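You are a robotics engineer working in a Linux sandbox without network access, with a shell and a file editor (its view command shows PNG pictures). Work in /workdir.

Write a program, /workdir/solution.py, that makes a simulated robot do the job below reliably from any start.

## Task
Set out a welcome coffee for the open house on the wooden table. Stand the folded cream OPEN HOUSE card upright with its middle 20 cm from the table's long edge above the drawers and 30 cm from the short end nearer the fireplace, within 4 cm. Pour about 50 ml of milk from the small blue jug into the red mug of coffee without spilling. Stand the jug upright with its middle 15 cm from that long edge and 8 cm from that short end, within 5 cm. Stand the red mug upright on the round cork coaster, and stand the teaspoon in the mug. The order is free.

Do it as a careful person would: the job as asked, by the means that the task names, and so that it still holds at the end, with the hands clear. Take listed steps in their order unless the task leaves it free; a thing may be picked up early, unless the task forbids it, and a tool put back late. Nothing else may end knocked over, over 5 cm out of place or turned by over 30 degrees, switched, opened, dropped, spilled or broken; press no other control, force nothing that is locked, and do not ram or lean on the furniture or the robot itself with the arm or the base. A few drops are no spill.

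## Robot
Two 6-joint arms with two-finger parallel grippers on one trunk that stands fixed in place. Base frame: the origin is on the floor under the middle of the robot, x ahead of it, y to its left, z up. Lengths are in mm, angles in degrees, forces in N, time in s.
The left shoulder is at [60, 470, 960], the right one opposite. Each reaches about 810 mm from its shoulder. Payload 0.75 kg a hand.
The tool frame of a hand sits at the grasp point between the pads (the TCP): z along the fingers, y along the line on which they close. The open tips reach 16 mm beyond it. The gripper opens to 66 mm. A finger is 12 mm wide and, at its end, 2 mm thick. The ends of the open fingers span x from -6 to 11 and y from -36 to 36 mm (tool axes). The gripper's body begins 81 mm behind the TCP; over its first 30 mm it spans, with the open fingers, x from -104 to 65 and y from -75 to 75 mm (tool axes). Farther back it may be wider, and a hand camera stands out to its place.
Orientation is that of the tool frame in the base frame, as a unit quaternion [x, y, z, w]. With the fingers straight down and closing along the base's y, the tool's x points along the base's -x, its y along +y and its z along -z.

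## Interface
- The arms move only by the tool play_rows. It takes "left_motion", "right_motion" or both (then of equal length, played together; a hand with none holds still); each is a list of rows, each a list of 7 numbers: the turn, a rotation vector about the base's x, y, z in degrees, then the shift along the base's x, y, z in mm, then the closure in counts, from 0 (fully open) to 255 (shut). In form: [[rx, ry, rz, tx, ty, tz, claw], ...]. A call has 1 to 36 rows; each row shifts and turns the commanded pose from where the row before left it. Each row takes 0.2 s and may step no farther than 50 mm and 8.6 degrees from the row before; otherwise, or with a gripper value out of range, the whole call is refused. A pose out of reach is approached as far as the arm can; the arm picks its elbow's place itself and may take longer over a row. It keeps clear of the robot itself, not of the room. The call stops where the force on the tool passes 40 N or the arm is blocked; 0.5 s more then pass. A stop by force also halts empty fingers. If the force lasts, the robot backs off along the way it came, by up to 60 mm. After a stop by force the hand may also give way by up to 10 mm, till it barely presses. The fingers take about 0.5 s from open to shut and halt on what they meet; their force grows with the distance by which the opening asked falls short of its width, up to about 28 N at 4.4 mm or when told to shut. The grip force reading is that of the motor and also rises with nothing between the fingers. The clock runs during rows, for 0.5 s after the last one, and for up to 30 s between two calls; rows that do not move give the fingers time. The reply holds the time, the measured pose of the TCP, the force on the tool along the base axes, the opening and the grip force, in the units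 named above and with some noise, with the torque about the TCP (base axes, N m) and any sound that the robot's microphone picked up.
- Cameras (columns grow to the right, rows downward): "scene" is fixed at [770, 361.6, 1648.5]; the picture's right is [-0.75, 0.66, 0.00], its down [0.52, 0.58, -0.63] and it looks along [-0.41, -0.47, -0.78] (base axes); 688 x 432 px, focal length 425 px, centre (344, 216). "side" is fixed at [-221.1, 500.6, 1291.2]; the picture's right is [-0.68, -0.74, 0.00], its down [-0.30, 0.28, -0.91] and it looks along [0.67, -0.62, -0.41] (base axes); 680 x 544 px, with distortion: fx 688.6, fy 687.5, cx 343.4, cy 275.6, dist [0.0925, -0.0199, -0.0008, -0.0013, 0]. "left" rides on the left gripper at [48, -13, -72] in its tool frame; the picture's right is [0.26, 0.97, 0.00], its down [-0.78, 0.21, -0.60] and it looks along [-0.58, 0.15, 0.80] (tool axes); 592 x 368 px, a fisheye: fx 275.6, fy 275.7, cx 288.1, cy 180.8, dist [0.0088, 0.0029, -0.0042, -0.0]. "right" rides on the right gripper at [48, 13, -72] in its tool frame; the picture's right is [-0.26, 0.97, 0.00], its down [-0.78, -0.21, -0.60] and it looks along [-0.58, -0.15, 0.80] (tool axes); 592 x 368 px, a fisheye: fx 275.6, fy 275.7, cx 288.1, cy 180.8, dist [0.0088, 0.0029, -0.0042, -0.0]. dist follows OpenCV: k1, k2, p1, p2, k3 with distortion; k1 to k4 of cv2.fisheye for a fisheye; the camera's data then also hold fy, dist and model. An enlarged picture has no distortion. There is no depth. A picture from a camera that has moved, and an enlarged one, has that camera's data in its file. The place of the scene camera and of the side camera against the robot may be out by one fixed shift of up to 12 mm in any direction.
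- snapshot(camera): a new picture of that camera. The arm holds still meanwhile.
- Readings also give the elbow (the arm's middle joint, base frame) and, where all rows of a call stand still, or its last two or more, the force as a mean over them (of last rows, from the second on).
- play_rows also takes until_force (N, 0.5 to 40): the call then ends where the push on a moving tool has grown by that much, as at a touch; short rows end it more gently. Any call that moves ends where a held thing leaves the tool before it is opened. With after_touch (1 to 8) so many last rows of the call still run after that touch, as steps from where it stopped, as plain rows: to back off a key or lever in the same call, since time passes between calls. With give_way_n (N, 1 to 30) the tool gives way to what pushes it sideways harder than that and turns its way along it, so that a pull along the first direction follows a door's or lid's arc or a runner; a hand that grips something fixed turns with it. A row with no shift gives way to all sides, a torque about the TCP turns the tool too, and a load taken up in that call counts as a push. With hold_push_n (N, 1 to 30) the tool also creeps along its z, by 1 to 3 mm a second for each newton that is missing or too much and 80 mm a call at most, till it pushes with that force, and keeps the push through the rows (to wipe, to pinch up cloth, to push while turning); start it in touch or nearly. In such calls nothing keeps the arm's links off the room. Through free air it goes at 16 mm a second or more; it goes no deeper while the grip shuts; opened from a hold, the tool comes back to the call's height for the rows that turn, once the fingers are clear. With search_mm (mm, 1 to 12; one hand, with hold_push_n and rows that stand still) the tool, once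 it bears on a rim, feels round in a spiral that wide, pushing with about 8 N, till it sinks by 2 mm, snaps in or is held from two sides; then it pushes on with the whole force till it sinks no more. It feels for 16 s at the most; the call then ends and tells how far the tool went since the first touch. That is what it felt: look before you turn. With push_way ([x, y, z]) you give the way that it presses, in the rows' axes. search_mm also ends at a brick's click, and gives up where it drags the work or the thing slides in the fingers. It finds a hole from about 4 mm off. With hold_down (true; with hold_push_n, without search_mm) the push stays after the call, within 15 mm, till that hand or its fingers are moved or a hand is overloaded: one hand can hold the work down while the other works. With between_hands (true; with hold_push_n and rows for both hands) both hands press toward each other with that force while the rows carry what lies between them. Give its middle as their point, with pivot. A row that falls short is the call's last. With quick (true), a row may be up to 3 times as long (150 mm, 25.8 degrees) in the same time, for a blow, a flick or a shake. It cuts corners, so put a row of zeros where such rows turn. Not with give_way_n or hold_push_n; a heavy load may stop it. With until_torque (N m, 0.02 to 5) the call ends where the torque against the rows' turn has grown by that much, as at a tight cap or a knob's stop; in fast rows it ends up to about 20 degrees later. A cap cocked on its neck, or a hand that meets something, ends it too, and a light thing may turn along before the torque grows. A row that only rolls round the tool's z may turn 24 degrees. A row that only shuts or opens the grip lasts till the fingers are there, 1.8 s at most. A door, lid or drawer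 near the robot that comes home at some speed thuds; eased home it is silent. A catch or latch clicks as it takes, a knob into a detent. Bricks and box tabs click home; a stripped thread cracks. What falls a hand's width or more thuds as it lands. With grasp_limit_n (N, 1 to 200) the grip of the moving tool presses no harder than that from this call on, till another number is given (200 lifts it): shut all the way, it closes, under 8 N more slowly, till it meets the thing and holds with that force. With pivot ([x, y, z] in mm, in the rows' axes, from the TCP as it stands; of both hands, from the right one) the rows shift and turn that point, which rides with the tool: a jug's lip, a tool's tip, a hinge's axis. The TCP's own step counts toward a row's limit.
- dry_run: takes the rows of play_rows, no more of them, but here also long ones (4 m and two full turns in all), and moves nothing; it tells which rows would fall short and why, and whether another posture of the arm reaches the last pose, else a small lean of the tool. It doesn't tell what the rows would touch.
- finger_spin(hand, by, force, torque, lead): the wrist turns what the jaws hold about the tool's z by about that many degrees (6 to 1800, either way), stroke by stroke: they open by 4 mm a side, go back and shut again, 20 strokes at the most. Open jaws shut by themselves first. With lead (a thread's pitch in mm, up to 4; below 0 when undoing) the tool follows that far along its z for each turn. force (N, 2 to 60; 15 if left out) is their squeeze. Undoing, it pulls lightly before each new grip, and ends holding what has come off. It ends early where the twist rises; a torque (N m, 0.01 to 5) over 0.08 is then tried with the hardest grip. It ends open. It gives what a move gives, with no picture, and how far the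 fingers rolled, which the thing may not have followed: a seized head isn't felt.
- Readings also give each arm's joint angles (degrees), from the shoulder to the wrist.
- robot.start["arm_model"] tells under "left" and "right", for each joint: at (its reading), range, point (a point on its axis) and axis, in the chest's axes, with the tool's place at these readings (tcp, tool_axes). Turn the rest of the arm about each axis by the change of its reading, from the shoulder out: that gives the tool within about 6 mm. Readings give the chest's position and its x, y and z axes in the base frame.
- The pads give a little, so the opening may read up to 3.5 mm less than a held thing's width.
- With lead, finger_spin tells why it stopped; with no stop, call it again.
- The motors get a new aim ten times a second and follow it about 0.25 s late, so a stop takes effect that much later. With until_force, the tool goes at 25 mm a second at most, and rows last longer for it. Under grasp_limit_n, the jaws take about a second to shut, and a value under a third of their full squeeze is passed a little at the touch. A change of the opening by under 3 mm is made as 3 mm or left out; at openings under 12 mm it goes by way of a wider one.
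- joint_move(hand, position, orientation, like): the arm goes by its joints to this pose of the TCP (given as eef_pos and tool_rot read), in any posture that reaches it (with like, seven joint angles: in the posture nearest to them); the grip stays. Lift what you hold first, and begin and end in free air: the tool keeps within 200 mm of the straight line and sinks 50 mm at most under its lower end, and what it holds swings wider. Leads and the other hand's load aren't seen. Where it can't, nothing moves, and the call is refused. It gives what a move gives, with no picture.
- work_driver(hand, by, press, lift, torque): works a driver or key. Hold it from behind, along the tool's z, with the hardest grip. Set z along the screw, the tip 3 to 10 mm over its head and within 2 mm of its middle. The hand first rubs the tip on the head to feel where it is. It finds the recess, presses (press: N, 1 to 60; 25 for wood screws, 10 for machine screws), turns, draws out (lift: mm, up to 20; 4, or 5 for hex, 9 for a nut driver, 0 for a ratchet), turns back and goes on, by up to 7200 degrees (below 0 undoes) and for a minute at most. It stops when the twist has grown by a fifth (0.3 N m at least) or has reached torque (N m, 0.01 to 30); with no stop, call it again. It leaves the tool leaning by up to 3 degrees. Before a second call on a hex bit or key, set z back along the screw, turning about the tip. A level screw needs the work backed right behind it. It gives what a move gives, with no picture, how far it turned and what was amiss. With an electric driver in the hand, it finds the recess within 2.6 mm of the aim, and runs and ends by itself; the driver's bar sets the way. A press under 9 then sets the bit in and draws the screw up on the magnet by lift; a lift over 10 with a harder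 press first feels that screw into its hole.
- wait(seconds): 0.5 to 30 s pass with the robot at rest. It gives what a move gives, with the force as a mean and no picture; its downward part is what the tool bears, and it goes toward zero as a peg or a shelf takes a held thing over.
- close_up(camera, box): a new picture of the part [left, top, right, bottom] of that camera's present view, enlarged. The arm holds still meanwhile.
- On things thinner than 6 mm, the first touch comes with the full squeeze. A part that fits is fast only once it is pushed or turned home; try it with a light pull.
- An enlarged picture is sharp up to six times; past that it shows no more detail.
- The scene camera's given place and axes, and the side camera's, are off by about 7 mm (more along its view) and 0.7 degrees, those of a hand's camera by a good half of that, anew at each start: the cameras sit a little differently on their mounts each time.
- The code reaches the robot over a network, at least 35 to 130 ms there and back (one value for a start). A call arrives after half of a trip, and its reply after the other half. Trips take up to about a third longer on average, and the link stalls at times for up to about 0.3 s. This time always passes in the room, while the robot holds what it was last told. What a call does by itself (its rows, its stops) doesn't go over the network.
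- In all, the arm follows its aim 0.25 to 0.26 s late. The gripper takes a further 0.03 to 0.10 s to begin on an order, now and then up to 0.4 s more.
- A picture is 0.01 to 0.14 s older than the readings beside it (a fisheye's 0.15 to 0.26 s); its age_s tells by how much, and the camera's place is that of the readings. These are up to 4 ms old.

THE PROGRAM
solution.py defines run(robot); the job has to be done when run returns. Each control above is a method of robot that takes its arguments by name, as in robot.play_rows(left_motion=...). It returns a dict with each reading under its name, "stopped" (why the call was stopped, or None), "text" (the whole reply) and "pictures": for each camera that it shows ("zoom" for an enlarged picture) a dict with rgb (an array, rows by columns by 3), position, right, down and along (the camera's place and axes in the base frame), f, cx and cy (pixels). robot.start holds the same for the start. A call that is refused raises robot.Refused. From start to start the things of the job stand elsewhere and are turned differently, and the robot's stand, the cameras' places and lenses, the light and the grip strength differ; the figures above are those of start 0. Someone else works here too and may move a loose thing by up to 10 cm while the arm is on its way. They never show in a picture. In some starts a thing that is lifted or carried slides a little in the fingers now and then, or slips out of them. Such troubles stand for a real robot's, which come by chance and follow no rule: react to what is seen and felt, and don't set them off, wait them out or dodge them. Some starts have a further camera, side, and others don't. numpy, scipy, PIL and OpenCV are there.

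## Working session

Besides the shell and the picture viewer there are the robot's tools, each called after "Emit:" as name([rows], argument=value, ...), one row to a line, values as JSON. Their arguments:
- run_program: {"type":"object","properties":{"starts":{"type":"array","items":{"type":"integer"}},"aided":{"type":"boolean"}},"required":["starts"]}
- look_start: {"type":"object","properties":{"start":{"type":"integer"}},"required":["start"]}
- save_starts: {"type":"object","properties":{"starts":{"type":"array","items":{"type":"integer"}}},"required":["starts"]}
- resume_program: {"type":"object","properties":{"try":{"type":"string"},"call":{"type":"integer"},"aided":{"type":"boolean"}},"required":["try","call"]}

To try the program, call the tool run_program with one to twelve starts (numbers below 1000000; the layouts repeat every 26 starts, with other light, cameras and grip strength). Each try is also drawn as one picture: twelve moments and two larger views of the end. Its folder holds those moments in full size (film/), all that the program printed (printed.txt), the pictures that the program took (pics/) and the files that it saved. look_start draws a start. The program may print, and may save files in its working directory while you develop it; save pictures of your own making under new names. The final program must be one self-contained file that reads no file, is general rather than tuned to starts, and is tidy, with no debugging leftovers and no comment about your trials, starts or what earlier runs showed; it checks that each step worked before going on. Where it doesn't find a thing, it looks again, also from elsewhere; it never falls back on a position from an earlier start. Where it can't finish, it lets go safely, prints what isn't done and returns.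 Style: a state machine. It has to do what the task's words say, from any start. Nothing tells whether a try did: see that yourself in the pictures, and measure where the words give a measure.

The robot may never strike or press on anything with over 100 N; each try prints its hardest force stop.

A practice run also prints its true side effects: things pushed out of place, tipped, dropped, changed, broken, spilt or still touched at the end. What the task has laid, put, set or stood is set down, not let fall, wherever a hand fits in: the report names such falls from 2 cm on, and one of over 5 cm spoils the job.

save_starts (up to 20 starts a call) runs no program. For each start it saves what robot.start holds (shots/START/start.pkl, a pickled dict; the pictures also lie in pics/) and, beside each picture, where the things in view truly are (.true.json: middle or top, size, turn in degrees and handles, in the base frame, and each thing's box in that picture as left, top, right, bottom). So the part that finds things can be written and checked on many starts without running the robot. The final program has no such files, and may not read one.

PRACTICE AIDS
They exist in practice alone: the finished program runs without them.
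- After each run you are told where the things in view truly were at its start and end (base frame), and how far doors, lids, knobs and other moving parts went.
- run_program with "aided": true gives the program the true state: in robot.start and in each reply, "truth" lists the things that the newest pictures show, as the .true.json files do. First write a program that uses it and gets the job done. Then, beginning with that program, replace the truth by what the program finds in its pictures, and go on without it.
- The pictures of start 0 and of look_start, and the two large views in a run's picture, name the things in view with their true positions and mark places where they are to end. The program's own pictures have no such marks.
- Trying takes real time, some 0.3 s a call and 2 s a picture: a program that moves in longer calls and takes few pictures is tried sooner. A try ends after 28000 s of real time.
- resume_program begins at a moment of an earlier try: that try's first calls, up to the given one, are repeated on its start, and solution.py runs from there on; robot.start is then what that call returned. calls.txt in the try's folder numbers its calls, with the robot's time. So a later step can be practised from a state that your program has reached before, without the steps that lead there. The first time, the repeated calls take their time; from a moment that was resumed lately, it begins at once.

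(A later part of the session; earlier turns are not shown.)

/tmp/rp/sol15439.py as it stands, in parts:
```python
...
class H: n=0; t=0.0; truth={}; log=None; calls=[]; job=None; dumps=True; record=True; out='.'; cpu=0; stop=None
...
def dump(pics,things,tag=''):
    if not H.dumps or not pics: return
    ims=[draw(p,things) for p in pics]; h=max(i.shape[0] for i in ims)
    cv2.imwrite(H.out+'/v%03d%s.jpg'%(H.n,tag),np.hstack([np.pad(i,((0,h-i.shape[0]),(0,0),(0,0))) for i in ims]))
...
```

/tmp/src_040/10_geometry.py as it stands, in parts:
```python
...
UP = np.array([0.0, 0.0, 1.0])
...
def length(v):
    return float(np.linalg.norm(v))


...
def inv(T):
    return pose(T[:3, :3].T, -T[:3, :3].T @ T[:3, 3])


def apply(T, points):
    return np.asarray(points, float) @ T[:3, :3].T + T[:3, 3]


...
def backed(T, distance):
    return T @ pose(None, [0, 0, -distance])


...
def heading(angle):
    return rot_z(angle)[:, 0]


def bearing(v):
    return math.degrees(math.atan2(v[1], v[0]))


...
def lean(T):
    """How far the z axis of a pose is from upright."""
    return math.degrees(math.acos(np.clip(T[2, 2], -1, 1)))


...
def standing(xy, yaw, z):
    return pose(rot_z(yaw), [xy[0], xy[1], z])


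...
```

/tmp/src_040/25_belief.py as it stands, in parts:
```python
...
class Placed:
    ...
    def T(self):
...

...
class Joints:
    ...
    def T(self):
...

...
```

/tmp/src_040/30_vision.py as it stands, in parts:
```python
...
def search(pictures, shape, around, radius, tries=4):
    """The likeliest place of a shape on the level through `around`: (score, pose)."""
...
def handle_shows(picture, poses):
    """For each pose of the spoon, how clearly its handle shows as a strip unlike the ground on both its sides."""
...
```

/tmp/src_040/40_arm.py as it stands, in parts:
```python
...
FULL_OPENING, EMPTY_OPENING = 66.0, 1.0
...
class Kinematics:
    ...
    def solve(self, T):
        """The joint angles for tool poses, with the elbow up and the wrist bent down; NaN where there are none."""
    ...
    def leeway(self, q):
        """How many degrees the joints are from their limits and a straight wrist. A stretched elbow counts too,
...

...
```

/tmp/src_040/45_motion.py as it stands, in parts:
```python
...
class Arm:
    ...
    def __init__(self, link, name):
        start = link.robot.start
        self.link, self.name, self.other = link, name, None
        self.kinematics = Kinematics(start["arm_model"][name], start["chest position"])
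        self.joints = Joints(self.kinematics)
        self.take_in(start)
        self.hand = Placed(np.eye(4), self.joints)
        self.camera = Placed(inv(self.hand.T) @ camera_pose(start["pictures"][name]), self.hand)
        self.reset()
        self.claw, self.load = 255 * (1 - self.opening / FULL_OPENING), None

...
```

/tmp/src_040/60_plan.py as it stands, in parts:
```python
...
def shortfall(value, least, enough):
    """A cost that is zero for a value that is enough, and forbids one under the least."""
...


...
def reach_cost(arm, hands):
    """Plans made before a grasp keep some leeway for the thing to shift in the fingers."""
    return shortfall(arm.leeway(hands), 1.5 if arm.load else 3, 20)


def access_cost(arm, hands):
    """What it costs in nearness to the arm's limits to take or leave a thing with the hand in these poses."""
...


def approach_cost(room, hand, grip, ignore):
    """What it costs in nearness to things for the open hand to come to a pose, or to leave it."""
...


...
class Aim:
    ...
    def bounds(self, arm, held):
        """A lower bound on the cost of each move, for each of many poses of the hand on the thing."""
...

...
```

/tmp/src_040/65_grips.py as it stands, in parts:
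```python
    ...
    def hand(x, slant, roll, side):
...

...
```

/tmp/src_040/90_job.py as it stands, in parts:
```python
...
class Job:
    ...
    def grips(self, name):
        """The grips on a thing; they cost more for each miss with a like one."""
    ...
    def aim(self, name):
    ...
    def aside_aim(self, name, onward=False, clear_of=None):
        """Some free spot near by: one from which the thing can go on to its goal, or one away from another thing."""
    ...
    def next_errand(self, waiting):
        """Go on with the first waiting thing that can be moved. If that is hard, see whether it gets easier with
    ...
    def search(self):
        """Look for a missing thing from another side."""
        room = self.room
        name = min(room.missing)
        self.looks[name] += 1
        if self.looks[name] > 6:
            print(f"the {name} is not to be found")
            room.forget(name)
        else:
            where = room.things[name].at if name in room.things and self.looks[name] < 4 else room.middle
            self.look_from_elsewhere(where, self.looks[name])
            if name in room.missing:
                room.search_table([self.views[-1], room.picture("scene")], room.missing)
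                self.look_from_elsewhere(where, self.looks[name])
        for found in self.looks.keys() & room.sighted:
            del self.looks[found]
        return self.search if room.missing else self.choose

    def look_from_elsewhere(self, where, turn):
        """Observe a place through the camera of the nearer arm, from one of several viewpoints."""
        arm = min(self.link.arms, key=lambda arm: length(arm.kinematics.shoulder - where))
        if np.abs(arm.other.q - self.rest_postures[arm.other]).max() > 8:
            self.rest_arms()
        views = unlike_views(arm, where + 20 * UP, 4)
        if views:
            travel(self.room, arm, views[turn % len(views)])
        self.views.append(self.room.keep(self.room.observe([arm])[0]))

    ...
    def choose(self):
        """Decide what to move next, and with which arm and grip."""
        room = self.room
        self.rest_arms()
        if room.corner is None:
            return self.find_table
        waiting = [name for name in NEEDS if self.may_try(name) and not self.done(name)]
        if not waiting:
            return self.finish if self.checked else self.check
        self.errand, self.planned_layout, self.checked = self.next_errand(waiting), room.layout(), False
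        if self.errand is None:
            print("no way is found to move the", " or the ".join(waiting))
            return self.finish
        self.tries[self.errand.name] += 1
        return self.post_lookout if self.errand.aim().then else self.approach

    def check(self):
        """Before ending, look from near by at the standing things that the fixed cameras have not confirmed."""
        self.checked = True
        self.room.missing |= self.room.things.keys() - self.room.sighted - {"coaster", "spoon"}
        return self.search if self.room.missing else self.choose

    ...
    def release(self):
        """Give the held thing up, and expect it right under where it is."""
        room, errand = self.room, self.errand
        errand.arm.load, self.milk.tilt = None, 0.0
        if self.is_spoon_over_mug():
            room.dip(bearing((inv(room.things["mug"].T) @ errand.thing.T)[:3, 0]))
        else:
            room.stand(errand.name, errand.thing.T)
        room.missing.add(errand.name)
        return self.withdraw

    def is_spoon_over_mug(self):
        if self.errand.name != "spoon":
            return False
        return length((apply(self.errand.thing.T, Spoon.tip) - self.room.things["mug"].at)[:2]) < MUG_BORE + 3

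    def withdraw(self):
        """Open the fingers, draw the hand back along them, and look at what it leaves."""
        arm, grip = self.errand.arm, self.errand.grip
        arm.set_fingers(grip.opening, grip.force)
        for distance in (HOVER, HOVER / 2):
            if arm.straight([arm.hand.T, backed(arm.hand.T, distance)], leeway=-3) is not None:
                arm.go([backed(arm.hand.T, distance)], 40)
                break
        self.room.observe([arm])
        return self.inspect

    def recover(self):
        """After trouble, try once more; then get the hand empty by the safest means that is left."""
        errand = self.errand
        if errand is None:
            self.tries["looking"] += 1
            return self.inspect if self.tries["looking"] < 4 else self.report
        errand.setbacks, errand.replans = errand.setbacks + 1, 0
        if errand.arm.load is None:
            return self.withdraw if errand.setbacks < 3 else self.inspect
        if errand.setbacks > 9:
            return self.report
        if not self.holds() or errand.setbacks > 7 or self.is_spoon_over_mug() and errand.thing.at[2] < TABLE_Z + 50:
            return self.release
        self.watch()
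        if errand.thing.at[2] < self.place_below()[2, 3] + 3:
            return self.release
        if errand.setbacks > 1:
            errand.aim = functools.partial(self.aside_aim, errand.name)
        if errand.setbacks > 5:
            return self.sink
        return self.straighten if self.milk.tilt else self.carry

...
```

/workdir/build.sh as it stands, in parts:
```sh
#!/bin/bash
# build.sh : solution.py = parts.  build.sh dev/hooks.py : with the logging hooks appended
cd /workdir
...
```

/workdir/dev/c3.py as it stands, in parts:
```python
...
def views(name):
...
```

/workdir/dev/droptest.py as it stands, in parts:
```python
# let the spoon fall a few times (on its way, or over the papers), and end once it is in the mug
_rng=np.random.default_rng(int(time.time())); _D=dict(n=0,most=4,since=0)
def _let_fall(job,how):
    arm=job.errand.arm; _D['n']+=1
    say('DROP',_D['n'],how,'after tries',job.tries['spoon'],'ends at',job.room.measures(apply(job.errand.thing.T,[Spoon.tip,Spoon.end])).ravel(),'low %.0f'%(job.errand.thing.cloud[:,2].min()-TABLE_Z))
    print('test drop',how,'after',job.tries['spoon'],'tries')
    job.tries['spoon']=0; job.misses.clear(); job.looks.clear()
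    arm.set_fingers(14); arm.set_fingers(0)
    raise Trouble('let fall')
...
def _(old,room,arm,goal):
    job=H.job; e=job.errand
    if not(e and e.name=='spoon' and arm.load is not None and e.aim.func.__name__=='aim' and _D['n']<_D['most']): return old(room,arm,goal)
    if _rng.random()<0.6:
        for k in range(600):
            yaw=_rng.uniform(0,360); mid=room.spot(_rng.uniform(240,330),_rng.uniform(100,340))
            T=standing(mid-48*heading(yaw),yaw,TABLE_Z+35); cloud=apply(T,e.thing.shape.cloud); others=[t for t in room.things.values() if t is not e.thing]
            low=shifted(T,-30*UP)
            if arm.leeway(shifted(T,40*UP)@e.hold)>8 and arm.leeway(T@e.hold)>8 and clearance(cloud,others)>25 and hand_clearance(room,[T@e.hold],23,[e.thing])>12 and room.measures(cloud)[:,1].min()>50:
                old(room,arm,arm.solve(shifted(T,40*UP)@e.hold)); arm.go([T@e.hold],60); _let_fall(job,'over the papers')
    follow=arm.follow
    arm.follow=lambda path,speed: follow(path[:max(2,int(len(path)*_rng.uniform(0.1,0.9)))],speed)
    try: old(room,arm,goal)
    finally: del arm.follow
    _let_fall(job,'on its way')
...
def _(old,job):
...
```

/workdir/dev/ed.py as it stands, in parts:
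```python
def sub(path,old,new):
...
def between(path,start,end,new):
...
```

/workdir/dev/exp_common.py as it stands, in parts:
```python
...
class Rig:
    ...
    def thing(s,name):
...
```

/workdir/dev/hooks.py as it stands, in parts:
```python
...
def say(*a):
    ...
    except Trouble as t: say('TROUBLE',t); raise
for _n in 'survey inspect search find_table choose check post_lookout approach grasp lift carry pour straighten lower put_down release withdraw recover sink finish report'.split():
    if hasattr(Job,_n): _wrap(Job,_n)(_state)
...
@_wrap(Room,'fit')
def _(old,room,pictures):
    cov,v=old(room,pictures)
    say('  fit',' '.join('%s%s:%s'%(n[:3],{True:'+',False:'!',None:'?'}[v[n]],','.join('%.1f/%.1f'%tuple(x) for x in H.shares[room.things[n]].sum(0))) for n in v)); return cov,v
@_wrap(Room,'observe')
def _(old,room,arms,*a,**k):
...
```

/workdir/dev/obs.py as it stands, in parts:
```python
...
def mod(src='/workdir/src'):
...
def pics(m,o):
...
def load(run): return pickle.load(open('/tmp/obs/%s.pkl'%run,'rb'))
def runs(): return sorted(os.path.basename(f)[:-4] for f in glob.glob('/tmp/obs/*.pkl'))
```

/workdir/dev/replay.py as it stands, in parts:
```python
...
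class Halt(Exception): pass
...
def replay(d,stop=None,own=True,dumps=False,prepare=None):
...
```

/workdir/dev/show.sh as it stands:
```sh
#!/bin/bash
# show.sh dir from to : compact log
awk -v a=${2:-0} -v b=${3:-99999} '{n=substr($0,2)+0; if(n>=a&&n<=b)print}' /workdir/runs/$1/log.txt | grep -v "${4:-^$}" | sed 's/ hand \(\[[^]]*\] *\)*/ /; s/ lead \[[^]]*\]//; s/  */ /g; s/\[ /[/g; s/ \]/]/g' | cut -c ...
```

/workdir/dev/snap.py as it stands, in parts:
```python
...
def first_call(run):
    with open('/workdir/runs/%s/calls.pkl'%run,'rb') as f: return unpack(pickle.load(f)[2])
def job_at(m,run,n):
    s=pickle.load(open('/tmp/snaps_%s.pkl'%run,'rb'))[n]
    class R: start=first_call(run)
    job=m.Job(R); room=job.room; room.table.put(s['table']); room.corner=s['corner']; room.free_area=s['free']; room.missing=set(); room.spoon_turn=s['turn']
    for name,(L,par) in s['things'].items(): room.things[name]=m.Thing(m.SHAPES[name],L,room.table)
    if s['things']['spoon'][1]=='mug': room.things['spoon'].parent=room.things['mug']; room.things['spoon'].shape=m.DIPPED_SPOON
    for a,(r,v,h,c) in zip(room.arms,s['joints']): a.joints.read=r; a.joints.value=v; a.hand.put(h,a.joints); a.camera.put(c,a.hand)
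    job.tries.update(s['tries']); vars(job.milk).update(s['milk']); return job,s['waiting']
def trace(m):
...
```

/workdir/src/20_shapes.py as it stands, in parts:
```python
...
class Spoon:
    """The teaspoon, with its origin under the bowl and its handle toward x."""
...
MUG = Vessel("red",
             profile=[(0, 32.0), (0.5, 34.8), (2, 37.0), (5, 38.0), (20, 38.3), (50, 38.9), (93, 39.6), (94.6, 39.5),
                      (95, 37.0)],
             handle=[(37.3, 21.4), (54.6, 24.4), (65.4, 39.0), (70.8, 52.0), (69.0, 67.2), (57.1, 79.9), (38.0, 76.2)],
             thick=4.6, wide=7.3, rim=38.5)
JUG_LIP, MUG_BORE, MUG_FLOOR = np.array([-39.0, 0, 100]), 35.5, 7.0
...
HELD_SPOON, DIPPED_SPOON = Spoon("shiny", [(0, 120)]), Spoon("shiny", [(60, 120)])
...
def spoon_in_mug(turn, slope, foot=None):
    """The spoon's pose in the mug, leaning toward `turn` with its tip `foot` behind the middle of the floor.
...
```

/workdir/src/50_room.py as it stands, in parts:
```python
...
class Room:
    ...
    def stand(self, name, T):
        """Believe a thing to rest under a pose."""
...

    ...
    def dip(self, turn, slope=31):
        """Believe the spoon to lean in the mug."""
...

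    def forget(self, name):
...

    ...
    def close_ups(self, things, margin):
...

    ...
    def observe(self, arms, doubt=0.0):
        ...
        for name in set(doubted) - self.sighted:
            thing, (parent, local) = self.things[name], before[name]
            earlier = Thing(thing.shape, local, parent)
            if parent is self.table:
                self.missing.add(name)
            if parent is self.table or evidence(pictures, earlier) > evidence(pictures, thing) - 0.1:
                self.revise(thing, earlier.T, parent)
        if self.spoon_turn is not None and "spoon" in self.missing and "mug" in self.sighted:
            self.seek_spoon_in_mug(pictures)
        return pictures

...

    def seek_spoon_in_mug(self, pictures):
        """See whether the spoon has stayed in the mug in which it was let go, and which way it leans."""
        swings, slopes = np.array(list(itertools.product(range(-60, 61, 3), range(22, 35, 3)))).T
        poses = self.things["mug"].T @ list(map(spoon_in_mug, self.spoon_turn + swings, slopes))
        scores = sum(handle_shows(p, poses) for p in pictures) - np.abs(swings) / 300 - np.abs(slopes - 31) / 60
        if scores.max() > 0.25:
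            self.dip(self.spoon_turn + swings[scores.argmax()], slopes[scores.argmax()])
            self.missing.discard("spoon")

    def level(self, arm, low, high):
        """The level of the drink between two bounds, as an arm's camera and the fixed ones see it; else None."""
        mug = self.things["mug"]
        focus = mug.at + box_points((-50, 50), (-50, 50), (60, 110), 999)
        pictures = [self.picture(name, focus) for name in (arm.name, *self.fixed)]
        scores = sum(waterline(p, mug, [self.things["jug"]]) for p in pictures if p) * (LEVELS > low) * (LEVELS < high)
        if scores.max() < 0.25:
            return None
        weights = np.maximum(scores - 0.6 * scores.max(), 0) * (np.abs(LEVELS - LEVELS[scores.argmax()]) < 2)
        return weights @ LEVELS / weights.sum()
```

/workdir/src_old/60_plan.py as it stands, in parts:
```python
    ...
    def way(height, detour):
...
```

```bash
cd /workdir && for s in 552 554 555; do echo "#### $s"; n=$(grep DROP runs/042_start$s/log.txt | tail -1 | sed 's/\[ *\([0-9]*\).*/\1/'); dev/show.sh 042_start$s $n $((n+28)) 'go [0-9]* calls\|fingers' | head -32; done; echo '#### 550'; n=$(grep DROP runs/042_start550/log.txt | tail -1 | sed 's/\[ *\([0-9]*\).*/\1/'); dev/show.sh 042_start550 $n $((n+30)) 'go [0-9]* calls\|fingers' | head -30; grep -h "grasp lean\|fingers (0" runs/042_start55[235]/log.txt | cut -c1-200
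```

```text
#### 552
[158 273] DROP 2 on its way after tries 1 ends at [81.2 142.4 177.3 170.9] low 135
[159 274] REPLY play_rows None [('heard', 'thud')] 
[160 275] TROUBLE let fall
[160 275] == recover spoon cpu 58
[160 275] == release spoon cpu 58
[160 275] == withdraw spoon cpu 58
[166 281] fit car+:1.9/2.0,1.9/2.0,1.9/2.0,1.9/2.0 coa+:2.1/2.3 jug+:1.7/2.0,0.7/1.0 mug+:1.5/2.3,2.5/2.5,2.0/3.0
[166 281] dipped turn 30 slope 31 [17.8 6.1 15.9] False
[166 281] obs l car(-2 2 -1) coa(-0 1 -0) jug(0 1 -1) mug(-0 1 0) 
[166 281] == inspect spoon cpu 58
[170 291] fit car+:1.0/1.0,1.0/1.0,0.9/1.0,1.0/1.0 coa+:1.9/2.0 jug+:1.7/2.0,0.7/1.0 mug+:1.4/1.9,1.9/1.9,1.4/2.0
[170 291] obs car(-2 2 -0) coa(-0 1 -0) jug(0 1 -1) mug(-0 1 0) 
[170 291] == finish cpu 58
[170 291] == report cpu 58
[170 291] END poured 0.0 card[120.2 379.3] coaster[195.8 179.3] jug[78.1 43.8] mug[46.3 153.] spoon[43.4 149.4]
#### 554
[371 448] DROP 1 on its way after tries 2 ends at [61.2 238.3 121.6 281.7] low 173
[372 450] REPLY play_rows None [('heard', 'thud')] 
[373 452] TROUBLE let fall
[373 452] == recover spoon cpu 94
[373 452] == release spoon cpu 94
[373 452] == withdraw spoon cpu 94
[379 457] fit car!:0.0/0.0,0.2/2.0,0.0/0.0,0.0/2.0 coa+:1.7/1.8 jug+:1.9/2.0,2.0/2.0 mug+:1.4/2.0,1.9/2.0,1.3/1.4
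[381 457] seek card True 0.02 -> 0.68 [-0.3 -0.3 14.9 76. -40. -0.4] lean 0.0 z 0.0
[383 457] fit car+:0.3/0.5,1.1/1.1,0.3/0.5,1.4/1.4 coa+:1.8/1.8 jug+:1.8/2.0,2.0/2.0 mug+:1.4/2.0,1.9/2.0,1.3/1.4
[383 457] dipped turn -100 slope 31 [0. 9.8 2.1] False
[383 457] obs l car(-5 -1 -1) coa(-3 -1 -0) jug(-2 0 -0) mug(-4 1 0) missing {'spoon'}
[383 457] == inspect spoon cpu 99
[386 466] fit car+:0.3/0.5,1.1/1.1,0.3/0.5,1.4/1.4 coa+:1.8/1.8 jug+:1.8/2.0,2.0/2.0 mug+:1.4/2.0,1.9/2.0,1.3/1.4
[386 466] dipped turn -100 slope 31 [8.9 2.4] False
[386 466] obs car(-5 -1 -1) coa(-3 -1 -0) jug(-2 0 -0) mug(-4 1 0) missing {'spoon'}
[386 466] == search cpu 99
[392 478] fit car+:1.2/1.5,1.1/1.1,1.3/1.5,1.4/1.4 coa+:2.8/2.8 jug+:2.7/2.9,2.4/2.5 mug+:1.8/2.8,2.8/2.9,2.2/2.4
[392 478] dipped turn -100 slope 31 [8.8 9.7 2.2] False
[392 478] obs l car(-5 -1 -1) coa(-3 -1 -0) jug(-2 0 -0) mug(-4 1 0) missing {'spoon'}
[398 484] fit car+:1.2/1.5,1.1/1.1,1.3/1.5,1.4/1.4 coa+:2.7/2.8 jug+:2.8/3.0,2.4/2.5 mug+:1.9/2.8,2.8/2.9,2.3/2.4 spo!:0.4/1.7,1.4/2.7
#### 555
[244 353] DROP 3 on its way after tries 2 ends at [72.5 223.3 203.4 258.9] low 121
[246 356] TROUBLE let fall
[246 356] == recover spoon cpu 71
[246 356] == release spoon cpu 71
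[246 356] == withdraw spoon cpu 71
[252 361] fit car+:1.2/1.2,0.6/0.7,1.1/1.1,0.6/0.7 coa+:2.8/3.0 jug+:1.7/1.9,2.4/2.7 mug+:1.2/1.5,1.4/1.5,1.1/1.1
[252 361] dipped turn -166 slope 31 [0. 8.1 8.7] False
[252 361] obs l car(-2 5 -1) coa(-1 5 0) jug(-0 6 1) mug(-2 4 -1) missing {'spoon'}
[252 361] == inspect spoon cpu 72
[255 366] fit car+:1.7/1.8,1.0/1.0,1.5/1.6,1.0/1.0 coa+:1.8/1.9 jug+:1.7/2.0,1.9/2.0 mug+:1.2/1.8,1.9/2.0,1.8/1.9
[255 366] dipped turn -166 slope 31 [8.4 8.2] False
[255 366] obs car(-2 5 -0) coa(-1 5 0) jug(-0 6 0) mug(-1 4 -1) missing {'spoon'}
[255 366] == search cpu 72
[260 375] fit car+:1.8/1.8,1.0/1.0,1.6/1.7,1.0/1.0 coa+:2.3/2.4 jug+:1.8/2.2,2.4/3.0 mug+:1.5/2.1,2.1/2.2,0.9/0.9
[260 375] dipped turn -166 slope 31 [15.8 8.3 8.6] False
[260 375] obs l car(-2 5 -0) coa(-1 5 0) jug(-0 6 1) mug(-2 4 -1) 
[260 375] == finish cpu 73
[262 384] == report cpu 73
[262 384] END poured 0.0 card[54.8 371.] coaster[188.5 174.6] jug[40.9 70.8] mug[63.4 204.6] spoon[58.9 203.4]
#### 550
[105 189] DROP 1 over the papers after tries 1 ends at [396.9 206.2 257.8 217.1] low 36
[107 192] TROUBLE let fall
[107 192] == recover spoon cpu 59
[107 192] == release spoon cpu 59
[107 192] == withdraw spoon cpu 59
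[113 197] fit car+:0.7/0.7,1.0/1.0,0.6/0.6,1.0/1.0 coa+:1.5/1.6 jug+:1.4/1.7,2.0/2.0 mug+:1.3/1.8,1.9/2.0,1.6/1.7 spo+:1.7/2.0,2.3/2.8
[113 197] obs l car(4 2 1) coa(5 1 -0) jug(6 2 -0) mug(6 3 0) spo(4 1 -0) 
[113 197] == inspect spoon cpu 59
[116 205] fit car+:0.7/0.7,1.0/1.0,0.6/0.6,1.0/1.0 coa+:1.4/1.5 jug+:1.4/1.7,2.0/2.0 mug+:1.3/1.8,1.9/2.0,1.6/1.7 spo+:1.8/2.0,1.8/2.0
[116 205] obs car(4 2 1) coa(4 2 -0) jug(6 2 -0) mug(6 3 0) spo(4 1 0) 
[116 205] == choose cpu 60
[116 205] errand card right aim lean 40 at [-35.8 0. 48.3] leeway 20 move 99 12 s
[116 205] == approach card cpu 72
[122 225] fit car+:1.5/1.6,1.0/1.0,1.6/1.6,1.0/1.0 coa+:0.9/0.9 jug+:0.6/0.8,1.0/1.0 mug+:0.9/1.2,1.1/1.1,0.6/0.7 spo+:2.6/3.0,2.6/3.0
[122 225] obs r car(4 1 1) coa(4 2 -0) jug(6 2 0) mug(6 3 1) spo(4 1 0) 
[133 236] fit car+:1.2/1.3,0.9/0.9,1.5/1.6,0.8/0.8 coa+:0.4/0.5 jug+:0.8/1.0,1.7/1.7 mug+:0.8/1.1,0.9/1.0,0.6/0.7 spo+:2.4/2.7,2.2/2.7
[133 236] obs r car(4 1 1) coa(4 2 -0) jug(6 2 -0) mug(6 3 0) spo(4 1 0) 
[106   205]   grasp lean 0.0 z [0.1 0.2] truth {'centre': [431.0, 304.0, 767.0], 'tilt': 0, 'foot_top_z': [760.0, 774.0]} ends [252.5  18.6 250.4 158.2]
[108   209]   fingers (0, 200) -> 8.1
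[119   229]   fingers (0,) -> 0.0
[148   260]   grasp lean 2.6 z [5.5 4. ] truth {'centre': [455.0, 297.0, 772.0], 'tilt': 8, 'foot_top_z': [761.0, 782.0]} ends [221.4 164.4 305.5  53.2]
[150   262]   fingers (0, 200) -> 8.1
[160   275]   fingers (0,) -> 0.0
[101   186]   grasp lean 0.0 z [0.1 0.2] truth {'centre': [520.0, -90.0, 767.0], 'tilt': 0, 'foot_top_z': [760.0, 774.0]} ends [251.2  19.1 251.  158.7]
[103   190]   fingers (0, 200) -> 7.9
[114   202]   fingers (0,) -> 0.0
[143   235]   grasp lean 2.8 z [1.2 0.2] truth {'centre': [520.0, -89.0, 767.0], 'tilt': 0, 'foot_top_z': [760.0, 774.0]} ends [251.8  17.7 250.9 157.2]
[145   240]   fingers (0, 200) -> 7.9
[155   252]   fingers (0,) -> 0.0
[188   289]   grasp lean 3.4 z [-1.2 -0.4] truth {'centre': [392.0, -191.0, 767.0], 'tilt': 5, 'foot_top_z': [759.0, 775.0]} ends [144.4 124.2  98.6 256.2]
[190   293]   fingers (0, 200) -> 7.6
[205   312]   fingers (0,) -> 0.0
[243   359]   grasp lean 6.5 z [-0.2 -1.5] truth {'centre': [561.0, -366.0, 767.0], 'tilt': 17, 'foot_top_z': [756.0, 779.0]} ends [350.7 335.  226.3 398.2]
[245   363]   fingers (0, 200) -> 8.1
[256   378]   fingers (0,) -> 0.0
[297   426]   grasp lean 3.7 z [3. 3.] truth {'centre': [584.0, -219.0, 770.0], 'tilt': 5, 'foot_top_z': [762.0, 779.0]} ends [356.7 162.7 271.8 273.5]
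[299   429]   fingers (0, 200) -> 7.7
[ 91   169]   grasp lean 0.0 z [-0.2 -0.2] truth {'centre': [431.0, 304.0, 767.0], 'tilt': 0, 'foot_top_z': [760.0, 774.0]} ends [247.1  16.6 248.6 156.2]
[ 93   173]   fingers (0, 200) -> 7.5
[105   194]   fingers (0,) -> 0.0
[146   239]   grasp lean 11.3 z [-2.5  0.7] truth {'centre': [559.0, 206.0, 767.0], 'tilt': 18, 'foot_top_z': [756.0, 779.0]} ends [275.3 313.9 264.8 174.5]
[148   242]   fingers (0, 200) -> 7.8
[161   258]   fingers (0,) -> 0.0
[196   294]   grasp lean 4.7 z [-0.9  3.1] truth {'centre': [619.0, 188.0, 769.0], 'tilt': 8, 'foot_top_z': [758.0, 780.0]} ends [291.5 368.5 307.9 229.7]
[198   298]   fingers (0, 200) -> 0.0
[234   337]   grasp lean 4.5 z [-1.3  2.1] truth {'centre': [612.0, 183.0, 769.0], 'tilt': 7, 'foot_top_z': [758.0, 780.0]} ends [283.  366.5 300.1 227.8]
[236   341]   fingers (0, 200) -> 8.1
[246   356]   fingers (0,) -> 0.0
```

```bash
cd /workdir && python - <<'E'
import glob,re,numpy as np
rows=[]
for f in sorted(glob.glob('runs/0[34]*/log.txt')):
    L=[l for l in open(f) if 'dipped turn' in l]
    out=[]
    for l in L:
        v=[float(x) for x in re.search(r'slope \d+ \[(.*?)\]',l).group(1).split()]
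        out.append('/'.join('%.0f'%x for x in v))
    if out: rows.append(f.split('/')[1].replace('_start','_')+':'+' '.join(out[:4]))
print('  '.join(rows))
E
```

```text
030_308:58/4/27  030_309:50/0/2  030_310:99/50/84  030_311:92/71/92  030_312:92/5/70  030_313:75/0/27  030_314:60/14/71  030_315:94/46/56  030_316:15/59/49  030_317:67/71/15  030_318:62/2/77  030_319:99/8/92  034_324:93/40/41  034_325:47/1/72  034_326:41/10/78  034_327:56/0/44  034_328:87/14/24  034_329:78/0/67  034_330:77/5/70  034_334:61/11/100  034_336:95/0/58  034_337:89/16/30  034_338:75/48/19  034_343:83/31/35  035_365:69/0/66  035_366:50/0/70  035_367:59/72/54  035_368:41/51/24  035_370:79/21/71  035_371:90/82/27  035_372:61/21/44  035_373:98/66/43  035_374:95/5/44  035_375:93/22/85  035_384:91/3/55  036_383:91/36/50  036_385:87/12/2  037_387:63/14  037_390:96/8/63  037_395:83/2/26  037_397:94/93/14  037_402:75/0/82  037_404:81/40/0  038_401:87/15/37  038_405:51/18/81  038_406:68/14/54  038_407:84/8/81  038_408:92/0/86  042_551:0/30/75  042_552:18/6/16  042_553:45/1/76  042_554:0/10/2 9/2 9/10/2 24/7/5  042_555:0/8/9 8/8 16/8/9
```

```bash
cd /workdir/dev && cat > t_550.py <<'E'
from replay import *
import snap,sys,time
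run,stop=sys.argv[1],int(sys.argv[2])
def prep(m):
    old=m.Job.next_errand
    def ne(job,waiting):
        if m.H.n>=stop:
            room=job.room
            s=dict(table=room.table.local,corner=room.corner,free=room.free_area,turn=room.spoon_turn,things={n:(t.local,'mug' if t.parent is room.things['mug'] else 'table') for n,t in room.things.items()},joints=[(a.joints.read,a.joints.value,a.hand.local,a.camera.local) for a in room.arms],tries=dict(job.tries),milk=dict(vars(job.milk)),waiting=waiting)
            pickle.dump({stop:s},open('/tmp/snaps_%s.pkl'%run,'wb')); raise Halt('saved')
        return old(job,waiting)
    m.Job.next_errand=ne
m=replay('/workdir/runs/'+run,None,prepare=prep)
E
grep -n "errand\|== choose\|TROUBLE\|DROP" ../runs/042_start554/log.txt | cut -c1-130 | head -20; time python t_550.py 042_start550 116
cat > t_551.py <<'E'
from snap import *
import sys
m=obs.mod(); trace(m); job,w=job_at(m,sys.argv[1],int(sys.argv[2])); room=job.room
t=room.things['spoon']; print(t.T.round(2)); grips=job.grips('spoon')
for arm in room.arms:
    acc=m.access_cost(arm,t.T@np.array([g.T for g in grips])); print(arm.name,'access',np.sort(acc)[:6],(acc<np.inf).sum())
    ap=np.array([m.approach_cost(room,t.T@g.T,g,[t]) for g in grips]); print(' approach ok',(ap<np.inf).sum(),'both',((ap+acc)<np.inf).sum())
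    held=np.array([g.held for g in grips])[(ap+acc)<np.inf]
    if len(held):
        print(' direct',job.aim('spoon').bounds(arm,held).min(1)); a=job.aside_aim('spoon',onward=True); print(' aside',(a.costs<np.inf).sum(),len(a.costs),a.bounds(arm,held).min(1))
job.next_errand(['spoon'])
E
python t_551.py 042_start550 116
```

```text
25:[ 64    98] == choose  cpu 47
28:[ 66    98] == choose  cpu 59
29:[ 66    98]   errand spoon left aim hand lean 20 at [101.9   0.   15.6] leeway 22 move 52 0 s
46:[ 97   174] TROUBLE the left arm was stopped: stopped in row 4 (left hand): the held thing left the tool; the commanded pose is
59:[111   189] == choose  cpu 66
60:[111   189]   errand jug left aim hand lean 20 at [ 20.9 -19.1  90.1] leeway 27 move 4 4 s
156:[337   411] == choose  cpu 91
157:[337   411]   errand spoon left aim hand lean 10 at [99.1  0.  16.1] leeway 29 move 52 1 s
178:[371   448] DROP 1 on its way after tries 2 ends at [ 61.2 238.3 121.6 281.7] low 173
182:[373   452] TROUBLE let fall
test drop on its way after 1 tries
diverged at 105: joint_move None, recorded play_rows None
real	0m42.443s
user	0m49.144s
sys	0m1.398s
Traceback (most recent call last):
  File "/workdir/dev/t_551.py", line 3, in <module>
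    m=obs.mod(); trace(m); job,w=job_at(m,sys.argv[1],int(sys.argv[2])); room=job.room
                                 ~~~~~~^^^^^^^^^^^^^^^^^^^^^^^^^^^^^^^^
  File "/workdir/dev/snap.py", line 7, in job_at
    s=pickle.load(open('/tmp/snaps_%s.pkl'%run,'rb'))[n]
                  ~~~~^^^^^^^^^^^^^^^^^^^^^^^^^^^^^^
FileNotFoundError: [Errno 2] No such file or directory: '/tmp/snaps_042_start550.pkl'
```

```bash
cd /workdir/dev && python t_550.py 042_start550 60 && cat > t_551.py <<'E'
from snap import *
import sys
m=obs.mod(); trace(m); job,w=job_at(m,'042_start550',60); room=job.room
room.stand('spoon',m.standing(np.array([578,202,0])+48*m.heading(49),229,760))
t=room.things['spoon']; print(t.T.round(2)); grips=job.grips('spoon')
for arm in room.arms:
    acc=m.access_cost(arm,t.T@np.array([g.T for g in grips])); print(arm.name,'access',np.sort(acc)[:6],(acc<np.inf).sum())
    ap=np.array([m.approach_cost(room,t.T@g.T,g,[t]) for g in grips]); print(' approach ok',(ap<np.inf).sum(),'both',((ap+acc)<np.inf).sum())
    held=np.array([g.held for g in grips])[(ap+acc)<np.inf]
    if len(held):
        print(' direct',job.aim('spoon').bounds(arm,held).min(1)); a=job.aside_aim('spoon',onward=True); print(' aside',(a.costs<np.inf).sum(),len(a.costs),a.bounds(arm,held).min(1))
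    for g in grips[::2][:10]:
        T=t.T@g.T; print('   ',g.T[:3,3],arm.solve(T),arm.leeway(T),arm.leeway(m.backed(T,60)))
job.next_errand(['spoon'])
E
python t_551.py; python - <<'E'
import pickle
s=pickle.load(open('/workdir/shots/543/start.pkl','rb')); print(s['arm_model']['left']['range'])
E
```

```text
saved
[[ -0.7   0.8  -0.  609.5]
 [ -0.8  -0.7   0.  238.2]
 [ -0.   -0.    1.  760. ]
 [  0.    0.    0.    1. ]]
left access [0.8 0.8 0.8 0.8 0.8 0.8] 52
 approach ok 100 both 52
 direct [0.3 0.3 0.2 0.2 0.3 0.3 0.2 0.2 0.2 0.2 0.3 0.3 0.3 0.3 0.2 0.2 0.2 0.2 0.3 0.3 0.3 0.3 0.2 0.2 0.2 0.2 0.2 0.2 0.2 0.2 0.2 0.2 0.3 0.3 0.2 0.2 0.2 0.2 0.2 0.2 0.2 0.2 0.2 0.2 0.2 0.2 0.2 0.2 0.2
 0.2 0.2 0.2]
 aside 139 600 [0.7 0.7 0.7 0.7 0.7 0.7 0.7 0.7 0.7 0.7 0.7 0.7 0.7 0.7 0.7 0.7 0.7 0.7 0.7 0.7 0.7 0.7 0.7 0.7 0.7 0.7 0.7 0.7 0.7 0.7 0.7 0.7 0.7 0.7 0.7 0.7 0.7 0.7 0.7 0.7 0.7 0.7 0.7 0.7 0.7 0.7 0.7 0.7 0.7
 0.7 0.7 0.7]
    [100.2   0.   17.8] [ 43.6  60.2  52.1 -35.7  73.3 105. ] 4.835611613171572 3.025013656390037
    [105.5   0.   14.2] [ 44.2  60.6  52.  -35.7  73.  -74.3] 4.798852883731897 2.9986384973519353
    [98.4  0.  17.9] [ 41.6  58.9  52.5 -29.7  71.6 101. ] 5.257251504536271 3.634772740069053
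    [104.    0.   14.9] [ 42.3  59.2  52.6 -29.6  71.3 -78.3] 5.365878601019318 3.747058039165516
    [95.9  0.  17.8] [ 38.8  57.9  52.3 -21.3  70.5  95.2] 5.0562275154772465 3.4379648370814166
    [101.9   0.   15.6] [ 39.5  58.   52.6 -21.3  70.1 -84.1] 5.360373963864291 3.7523422706770404
    [92.8  0.  17.2] [ 35.1  57.8  50.8 -10.6  70.8  87.6] 3.5633835371384563 2.8491423117762538
    [99.1  0.  16.1] [ 35.8  57.6  51.4 -10.5  70.3 -91.7] 4.124179344394932 2.909738894832343
    [89.9  0.  16. ] [31.4 59.1 47.8 -0.1 73.2 80.5] 2.75193351212369 2.443279870440003
    [96.3  0.  16. ] [ 32.1  58.7  48.7   0.1  72.5 -98.9] 2.839823062983155 2.5377442003567894
right access [inf inf inf inf inf inf] 0
 approach ok 100 both 0
    [100.2   0.   17.8] [53. nan nan nan nan nan] -99.0 -99.0
    [105.5   0.   14.2] [53.4  nan  nan  nan  nan  nan] -99.0 -99.0
    [98.4  0.  17.9] [52.9  nan  nan  nan  nan  nan] -99.0 -99.0
    [104.    0.   14.9] [53.3  nan  nan  nan  nan  nan] -99.0 -99.0
    [95.9  0.  17.8] [52.8  nan  nan  nan  nan  nan] -99.0 -99.0
    [101.9   0.   15.6] [53.1  nan  nan  nan  nan  nan] -99.0 -99.0
    [92.8  0.  17.2] [52.6  nan  nan  nan  nan  nan] -99.0 -99.0
    [99.1  0.  16.1] [52.9  nan  nan  nan  nan  nan] -99.0 -99.0
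    [89.9  0.  16. ] [52.4  nan  nan  nan  nan  nan] -99.0 -99.0
    [96.3  0.  16. ] [52.7  nan  nan  nan  nan  nan] -99.0 -99.0
    plan spoon aim [] from [374. 208.] 1.21 left lean 20 -> [ 34. 173.] yaw 9
[[-175.0, 175.0], [-104.0, 70.0], [0.0, 0.0], [2.0, 178.0], [-175.0, 175.0], [-105.0, 126.0], [-175.0, 175.0]]
```

```bash
cd /workdir/dev && cat > t_dip.py <<'E'
from obs import *
import itertools,time
np.set_printoptions(precision=2,suppress=True,linewidth=200)
m=mod(); turns,slopes=np.array(list(itertools.product(range(0,360,3),range(22,35,3)))).T
local=np.array(list(map(m.spoon_in_mug,turns,slopes))); out=[]
for run in runs():
    first=True
    for o in load(run):
        th=o['things']
        if 'spoon' not in th or 'mug' not in o['sighted'] or th['mug'][1]!='table' or o['n']<60: continue
        inmug=th['spoon'][1]=='mug'
        if not inmug and th['spoon'][1]!='table': continue
        if inmug and not(first or o['errand'] is None): continue
        ps=pics(m,o); shows=np.array([m.handle_shows(p,th['mug'][0]@local) for p in ps])
        turn=m.bearing((m.inv(th['mug'][0])@th['spoon'][0])[:3,0]) if inmug else None
        out.append((run,o['n'],inmug,first and inmug,o['near'],turn,shows)); first=first and not inmug
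pickle.dump((turns,slopes,out),open('/tmp/dipscores.pkl','wb'))
E
time python t_dip.py; cat > t_dip2.py <<'E'
import pickle,numpy as np
np.set_printoptions(precision=2,suppress=True,linewidth=220)
turns,slopes,out=pickle.load(open('/tmp/dipscores.pkl','rb'))
wrap=lambda a:(a+180)%360-180
F=[]
for run,n,inmug,first,near,turn,shows in out:
    if inmug:
        sw=wrap(turns-turn); s=shows.sum(0)-abs(sw)/300-abs(slopes-31)/60; k=s.argmax()
        far=s[abs(sw)>60].max()
        if first or shows[:,k].max()<0.4 or abs(sw[k])>30: print('true',run,n,'first' if first else '',near,'swing %.0f'%sw[k],'%.2f'%s[k],shows[:,k],'far %.2f'%far)
    else:
        for t in range(0,360,30):
            sw=wrap(turns-t); s=shows.sum(0)-abs(sw)/300-abs(slopes-31)/60; k=s.argmax(); F.append((s[k],shows[:,k].max(),abs(sw[k]),near))
F=np.array(F); print(len(F))
for a,b in((.25,0),(.25,.33),(.3,.36),(.35,.4),(.4,.4),(.4,.45),(.5,.45)): print(a,b,'false rate %.3f'%((F[:,0]>a)&(F[:,1]>b)).mean(),'far share',(((F[:,0]>a)&(F[:,1]>b))&(F[:,2]>60)).mean().round(3))
print(np.percentile(F[:,:2],[50,90,97,99,100],axis=0).T)
E
python t_dip2.py
```

```text
true 023_start213 121 first 1 swing 1 1.51 [0.98 0.39 0.15] far 0.06
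true 023_start218 140 first 1 swing 1 0.84 [0.59 0.01 0.25] far 0.25
true 023_start218 143  0 swing 1 0.25 [0.01 0.25] far 0.12
true 023_start218 414  0 swing 1 0.25 [0.   0.25] far -0.01
true 023_start218 647  0 swing 1 0.24 [0.   0.24] far 0.12
true 023_start222 139 first 1 swing -0 0.68 [0.42 0.26 0.  ] far 0.04
true 023_start222 212  0 swing 3 0.54 [0.26 0.29] far 0.05
true 023_start222 232  0 swing 3 0.55 [0.27 0.3 ] far -0.10
true 023_start222 303  0 swing 3 0.53 [0.22 0.32] far -0.09
true 023_start222 345  0 swing 3 0.55 [0.24 0.32] far -0.08
true 023_start222 418  0 swing 3 0.57 [0.27 0.31] far -0.09
true 023_start222 669  0 swing -0 0.58 [0.3  0.29] far 0.04
true 023_start225 240 first 1 swing 0 0.83 [0.77 0.   0.06] far 0.12
true 023_start227 127 first 1 swing 2 1.70 [0.94 0.45 0.31] far 0.35
true 023_start52 145 first 1 swing 3 1.48 [0.85 0.   0.64] far 0.17
true 024_start266 131 first 1 swing -1 1.28 [0.7  0.05 0.54] far 0.22
true 024_start268 132 first 1 swing 1 1.26 [0.93 0.18 0.15] far 0.13
true 024_start268 135  0 swing -2 0.34 [0.17 0.17] far 0.04
true 024_start268 199  0 swing -2 0.39 [0.01 0.38] far 0.25
true 024_start268 270  0 swing -47 0.39 [0.14 0.41] far 0.23
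true 024_start268 338  0 swing -5 0.30 [0.13 0.19] far 0.15
true 024_start268 572  0 swing -2 0.25 [0.09 0.17] far 0.18
true 024_start269 227 first 1 swing 1 1.30 [0.86 0.   0.45] far 0.03
true 024_start278 133 first 1 swing -2 1.54 [0.69 0.11 0.81] far 0.34
true 024_start280 134 first 1 swing 0 0.88 [0.71 0.08 0.15] far 0.14
true 024_start280 137  0 swing 3 0.25 [0.15 0.11] far 0.10
true 024_start280 225  0 swing 3 0.23 [0.14 0.1 ] far 0.10
true 024_start280 292  0 swing 9 0.36 [0.28 0.11] far 0.27
true 024_start280 512  0 swing 9 0.37 [0.28 0.13] far 0.33
true 024_start281 125 first 1 swing 4 1.03 [0.74 0.07 0.28] far 0.16
true 024_start281 129  0 swing 7 0.30 [0.06 0.31] far 0.13
true 024_start281 206  0 swing 4 0.32 [0.08 0.3 ] far 0.13
true 026_start261 131 first 1 swing -0 1.35 [0.5  0.34 0.51] far 0.28
true 026_start263 129 first 1 swing 0 0.80 [0.56 0.16 0.08] far 0.12
true 026_start264 178 first 1 swing 0 0.63 [0.57 0.06 0.  ] far 0.06
true 026_start267 131 first 1 swing -2 0.79 [0.77 0.   0.09] far 0.12
true 026_start269 121 first 1 swing 3 1.28 [0.9  0.   0.39] far 0.07
true 026_start269 204  0 swing 3 0.27 [0.06 0.22] far -0.07
true 026_start269 351  0 swing -0 0.45 [0.06 0.39] far -0.07
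true 026_start269 419  0 swing -0 0.44 [0.05 0.39] far -0.07
true 026_start269 490  0 swing -0 0.41 [0.02 0.39] far -0.08
true 026_start269 549  0 swing -0 0.40 [0.02 0.38] far -0.07
true 026_start283 132 first 1 swing -0 1.10 [0.4  0.06 0.64] far 0.25
true 026_start284 135 first 1 swing -1 1.00 [0.77 0.   0.23] far 0.27
true 026_start284 215  0 swing -175 0.44 [0.86 0.17] far 0.44
true 026_start284 284  0 swing -175 0.44 [0.86 0.17] far 0.44
true 026_start284 312  0 swing 38 0.24 [0.01 0.46] far 0.08
true 026_start285 134 first 1 swing 1 1.78 [0.92 0.07 0.84] far 0.14
true 026_start285 210  0 swing 1 0.55 [0.3  0.24] far -0.07
true 026_start285 281  0 swing 1 0.55 [0.3  0.25] far -0.07
1296
0.25 0 false rate 0.192 far share 0.047
0.25 0.33 false rate 0.100 far share 0.044
0.3 0.36 false rate 0.090 far share 0.036
0.35 0.4 false rate 0.058 far share 0.021
0.4 0.4 false rate 0.052 far share 0.015
0.4 0.45 false rate 0.052 far share 0.015
0.5 0.45 false rate 0.033 far share 0.0
[[0.16 0.34 0.52 0.62 0.66]
 [0.13 0.4  0.61 0.64 0.69]]
real	0m15.803s
user	0m14.560s
sys	0m1.202s
```

```bash
cd /workdir/dev && cat > t_tmp.py <<'E'
from ed import *
between('50_room.py','''    def seek_spoon_in_mug(self, pictures):''','''    def level(self''','''    def seek_spoon_in_mug(self, pictures, turn, least):
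        """See whether the spoon's handle shows so clearly over the mug, leaning about toward `turn` or else anyhow."""
        swings = range(0, 360, 3) if turn is None else range(-60, 61, 3)
        swings, slopes = np.array(list(itertools.product(swings, range(22, 35, 3)))).T
        turns, doubts = (swings, 0) if turn is None else (turn + swings, np.abs(swings) / 300)
        poses = self.things["mug"].T @ list(map(spoon_in_mug, turns, slopes))
        scores = sum(handle_shows(p, poses) for p in pictures) - doubts - np.abs(slopes - 31) / 60
        if scores.max() > least:
            self.dip(turns[scores.argmax()], slopes[scores.argmax()])
            self.missing.discard("spoon")

''')
sub('50_room.py','self.seek_spoon_in_mug(pictures)','self.seek_spoon_in_mug(pictures, self.spoon_turn, 0.25)')
sub('90_job.py','''            room.forget(name)
        else:
''','''            room.forget(name)
        elif name == "spoon" and self.looks[name] % 3 == 0 and self.tries[name] and "mug" in room.things:
            return self.look_into_mug
        else:
''')
sub('90_job.py','''    def look_from_elsewhere(self''','''    def look_into_mug(self):
        """A spoon that has slipped from the fingers and is not on the table may have fallen into the mug."""
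        room, mug = self.room, self.room.things["mug"]
        for turn in range(4):
            self.look_from_elsewhere(mug.at + MUG.height * UP, turn)
        if "spoon" in room.missing:
            room.seek_spoon_in_mug(self.views[-4:] + room.close_ups([mug], 60), None, 1.2)
        return self.search if room.missing else self.choose

    def look_from_elsewhere(self''')
between('90_job.py','''    def is_spoon_over_mug(self):''','''    def withdraw''','''    def is_spoon_in_mug(self):
        if self.errand.name != "spoon":
            return False
        tip = apply(self.errand.thing.T, Spoon.tip) - self.room.things["mug"].at
        return length(tip[:2]) < MUG_BORE + 3 and tip[2] < MUG.height - 15

''')
sub('90_job.py','if self.is_spoon_over_mug():','if self.is_spoon_in_mug():')
sub('90_job.py','self.is_spoon_over_mug() and','self.is_spoon_in_mug() and')
sub('60_plan.py','''    """Plans made before a grasp keep some leeway for the thing to shift in the fingers."""
    return shortfall(arm.leeway(hands), 1.5 if arm.load else 3, 20)''','''    """Plans made before a grasp keep some leeway for the thing to shift in the fingers, unless there is no other way."""
    return shortfall(arm.leeway(hands), 1.5 if arm.load or arm.stretching else 3, 20)''')
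sub('45_motion.py','''        self.claw, self.load = 255 * (1 - self.opening / FULL_OPENING), None''','''        self.claw, self.load, self.stretching = 255 * (1 - self.opening / FULL_OPENING), None, False''')
sub('90_job.py','''        if self.errand is None:
            print("no way is found to move the", " or the ".join(waiting))
            return self.finish
''','''        if self.errand is None:
            print("no way is found to move the", " or the ".join(waiting))
            return self.stretch
''')
sub('90_job.py','''    def check(self):''','''    def stretch(self):
        """Before giving up, let the arms go nearer to their limits."""
        if all(arm.stretching for arm in self.link.arms):
            return self.finish
        for arm in self.link.arms:
            arm.stretching = True
        return self.choose

    def check(self):''')
sub('dev/hooks.py','''def _(old,room,pictures):
    old(room,pictures); s=room.things.get('spoon')
    if s is not None and s.shape is DIPPED_SPOON:
        say('  dipped turn %.0f slope %.0f'%(bearing(s.local[:3,0]),90-lean(s.local)),np.array([100*handle_shows(p,s.T[None])[0] for p in pictures]),'spoon' in room.sighted)''','''def _(old,room,pictures,turn,least):
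    if turn is None:
        poses=room.things['mug'].T@[spoon_in_mug(a,b) for a in range(0,360,3) for b in range(22,35,3)]; shows=np.array([handle_shows(p,poses) for p in pictures]); k=shows.sum(0).argmax()
        say('  into mug',k//5*3,100*shows[:,k]); dump(pictures,[],'mug')
    old(room,pictures,turn,least); s=room.things.get('spoon')
    if s is not None and s.shape is DIPPED_SPOON:
        say('  dipped turn %.0f slope %.0f'%(bearing(s.local[:3,0]),90-lean(s.local)),np.array([100*handle_shows(p,s.T[None])[0] for p in pictures]),'spoon' in room.missing)''')
sub('dev/hooks.py',"'survey inspect search find_table","'survey inspect search look_into_mug stretch find_table")
# the test hook: repeatable, mostly natural drops, some right over the mug
sub('dev/droptest.py',"_rng=np.random.default_rng(int(time.time())); _D=dict(n=0,most=4,since=0)","_D=dict(n=0,most=4,since=0)")
sub('dev/droptest.py',"    if _rng.random()<0.6:","    _rng=_D.setdefault('rng',np.random.default_rng(int(abs(sum(job.link.robot.start['left_eef_pos'])*10))))\n    if _rng.random()<0.25:")
sub('dev/droptest.py',"_rng.uniform(0.1,0.9)","_rng.uniform(0.1,1.1)")
sub('dev/droptest.py',"job.tries['spoon']=0;","job.tries['spoon']=1;")
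E
python t_tmp.py; cd ..; ./build.sh dev/hooks.py dev/droptest.py; awk 'length>120' src/*.py
```

```text
2642 solution.py
    """Plans made before a grasp keep some leeway for the thing to shift in the fingers, unless there is no other way."""
```

```bash
cd /workdir/dev && cat > t_tmp.py <<'E'
from ed import *
sub('60_plan.py','keep some leeway for the thing to shift in the fingers, unless there is no other way."""','keep some leeway for the thing to shift in the fingers, as long as they can."""')
E
python t_tmp.py; cd ..; ./build.sh dev/hooks.py dev/droptest.py; awk 'length>120' src/*.py
```

```text
2642 solution.py
```

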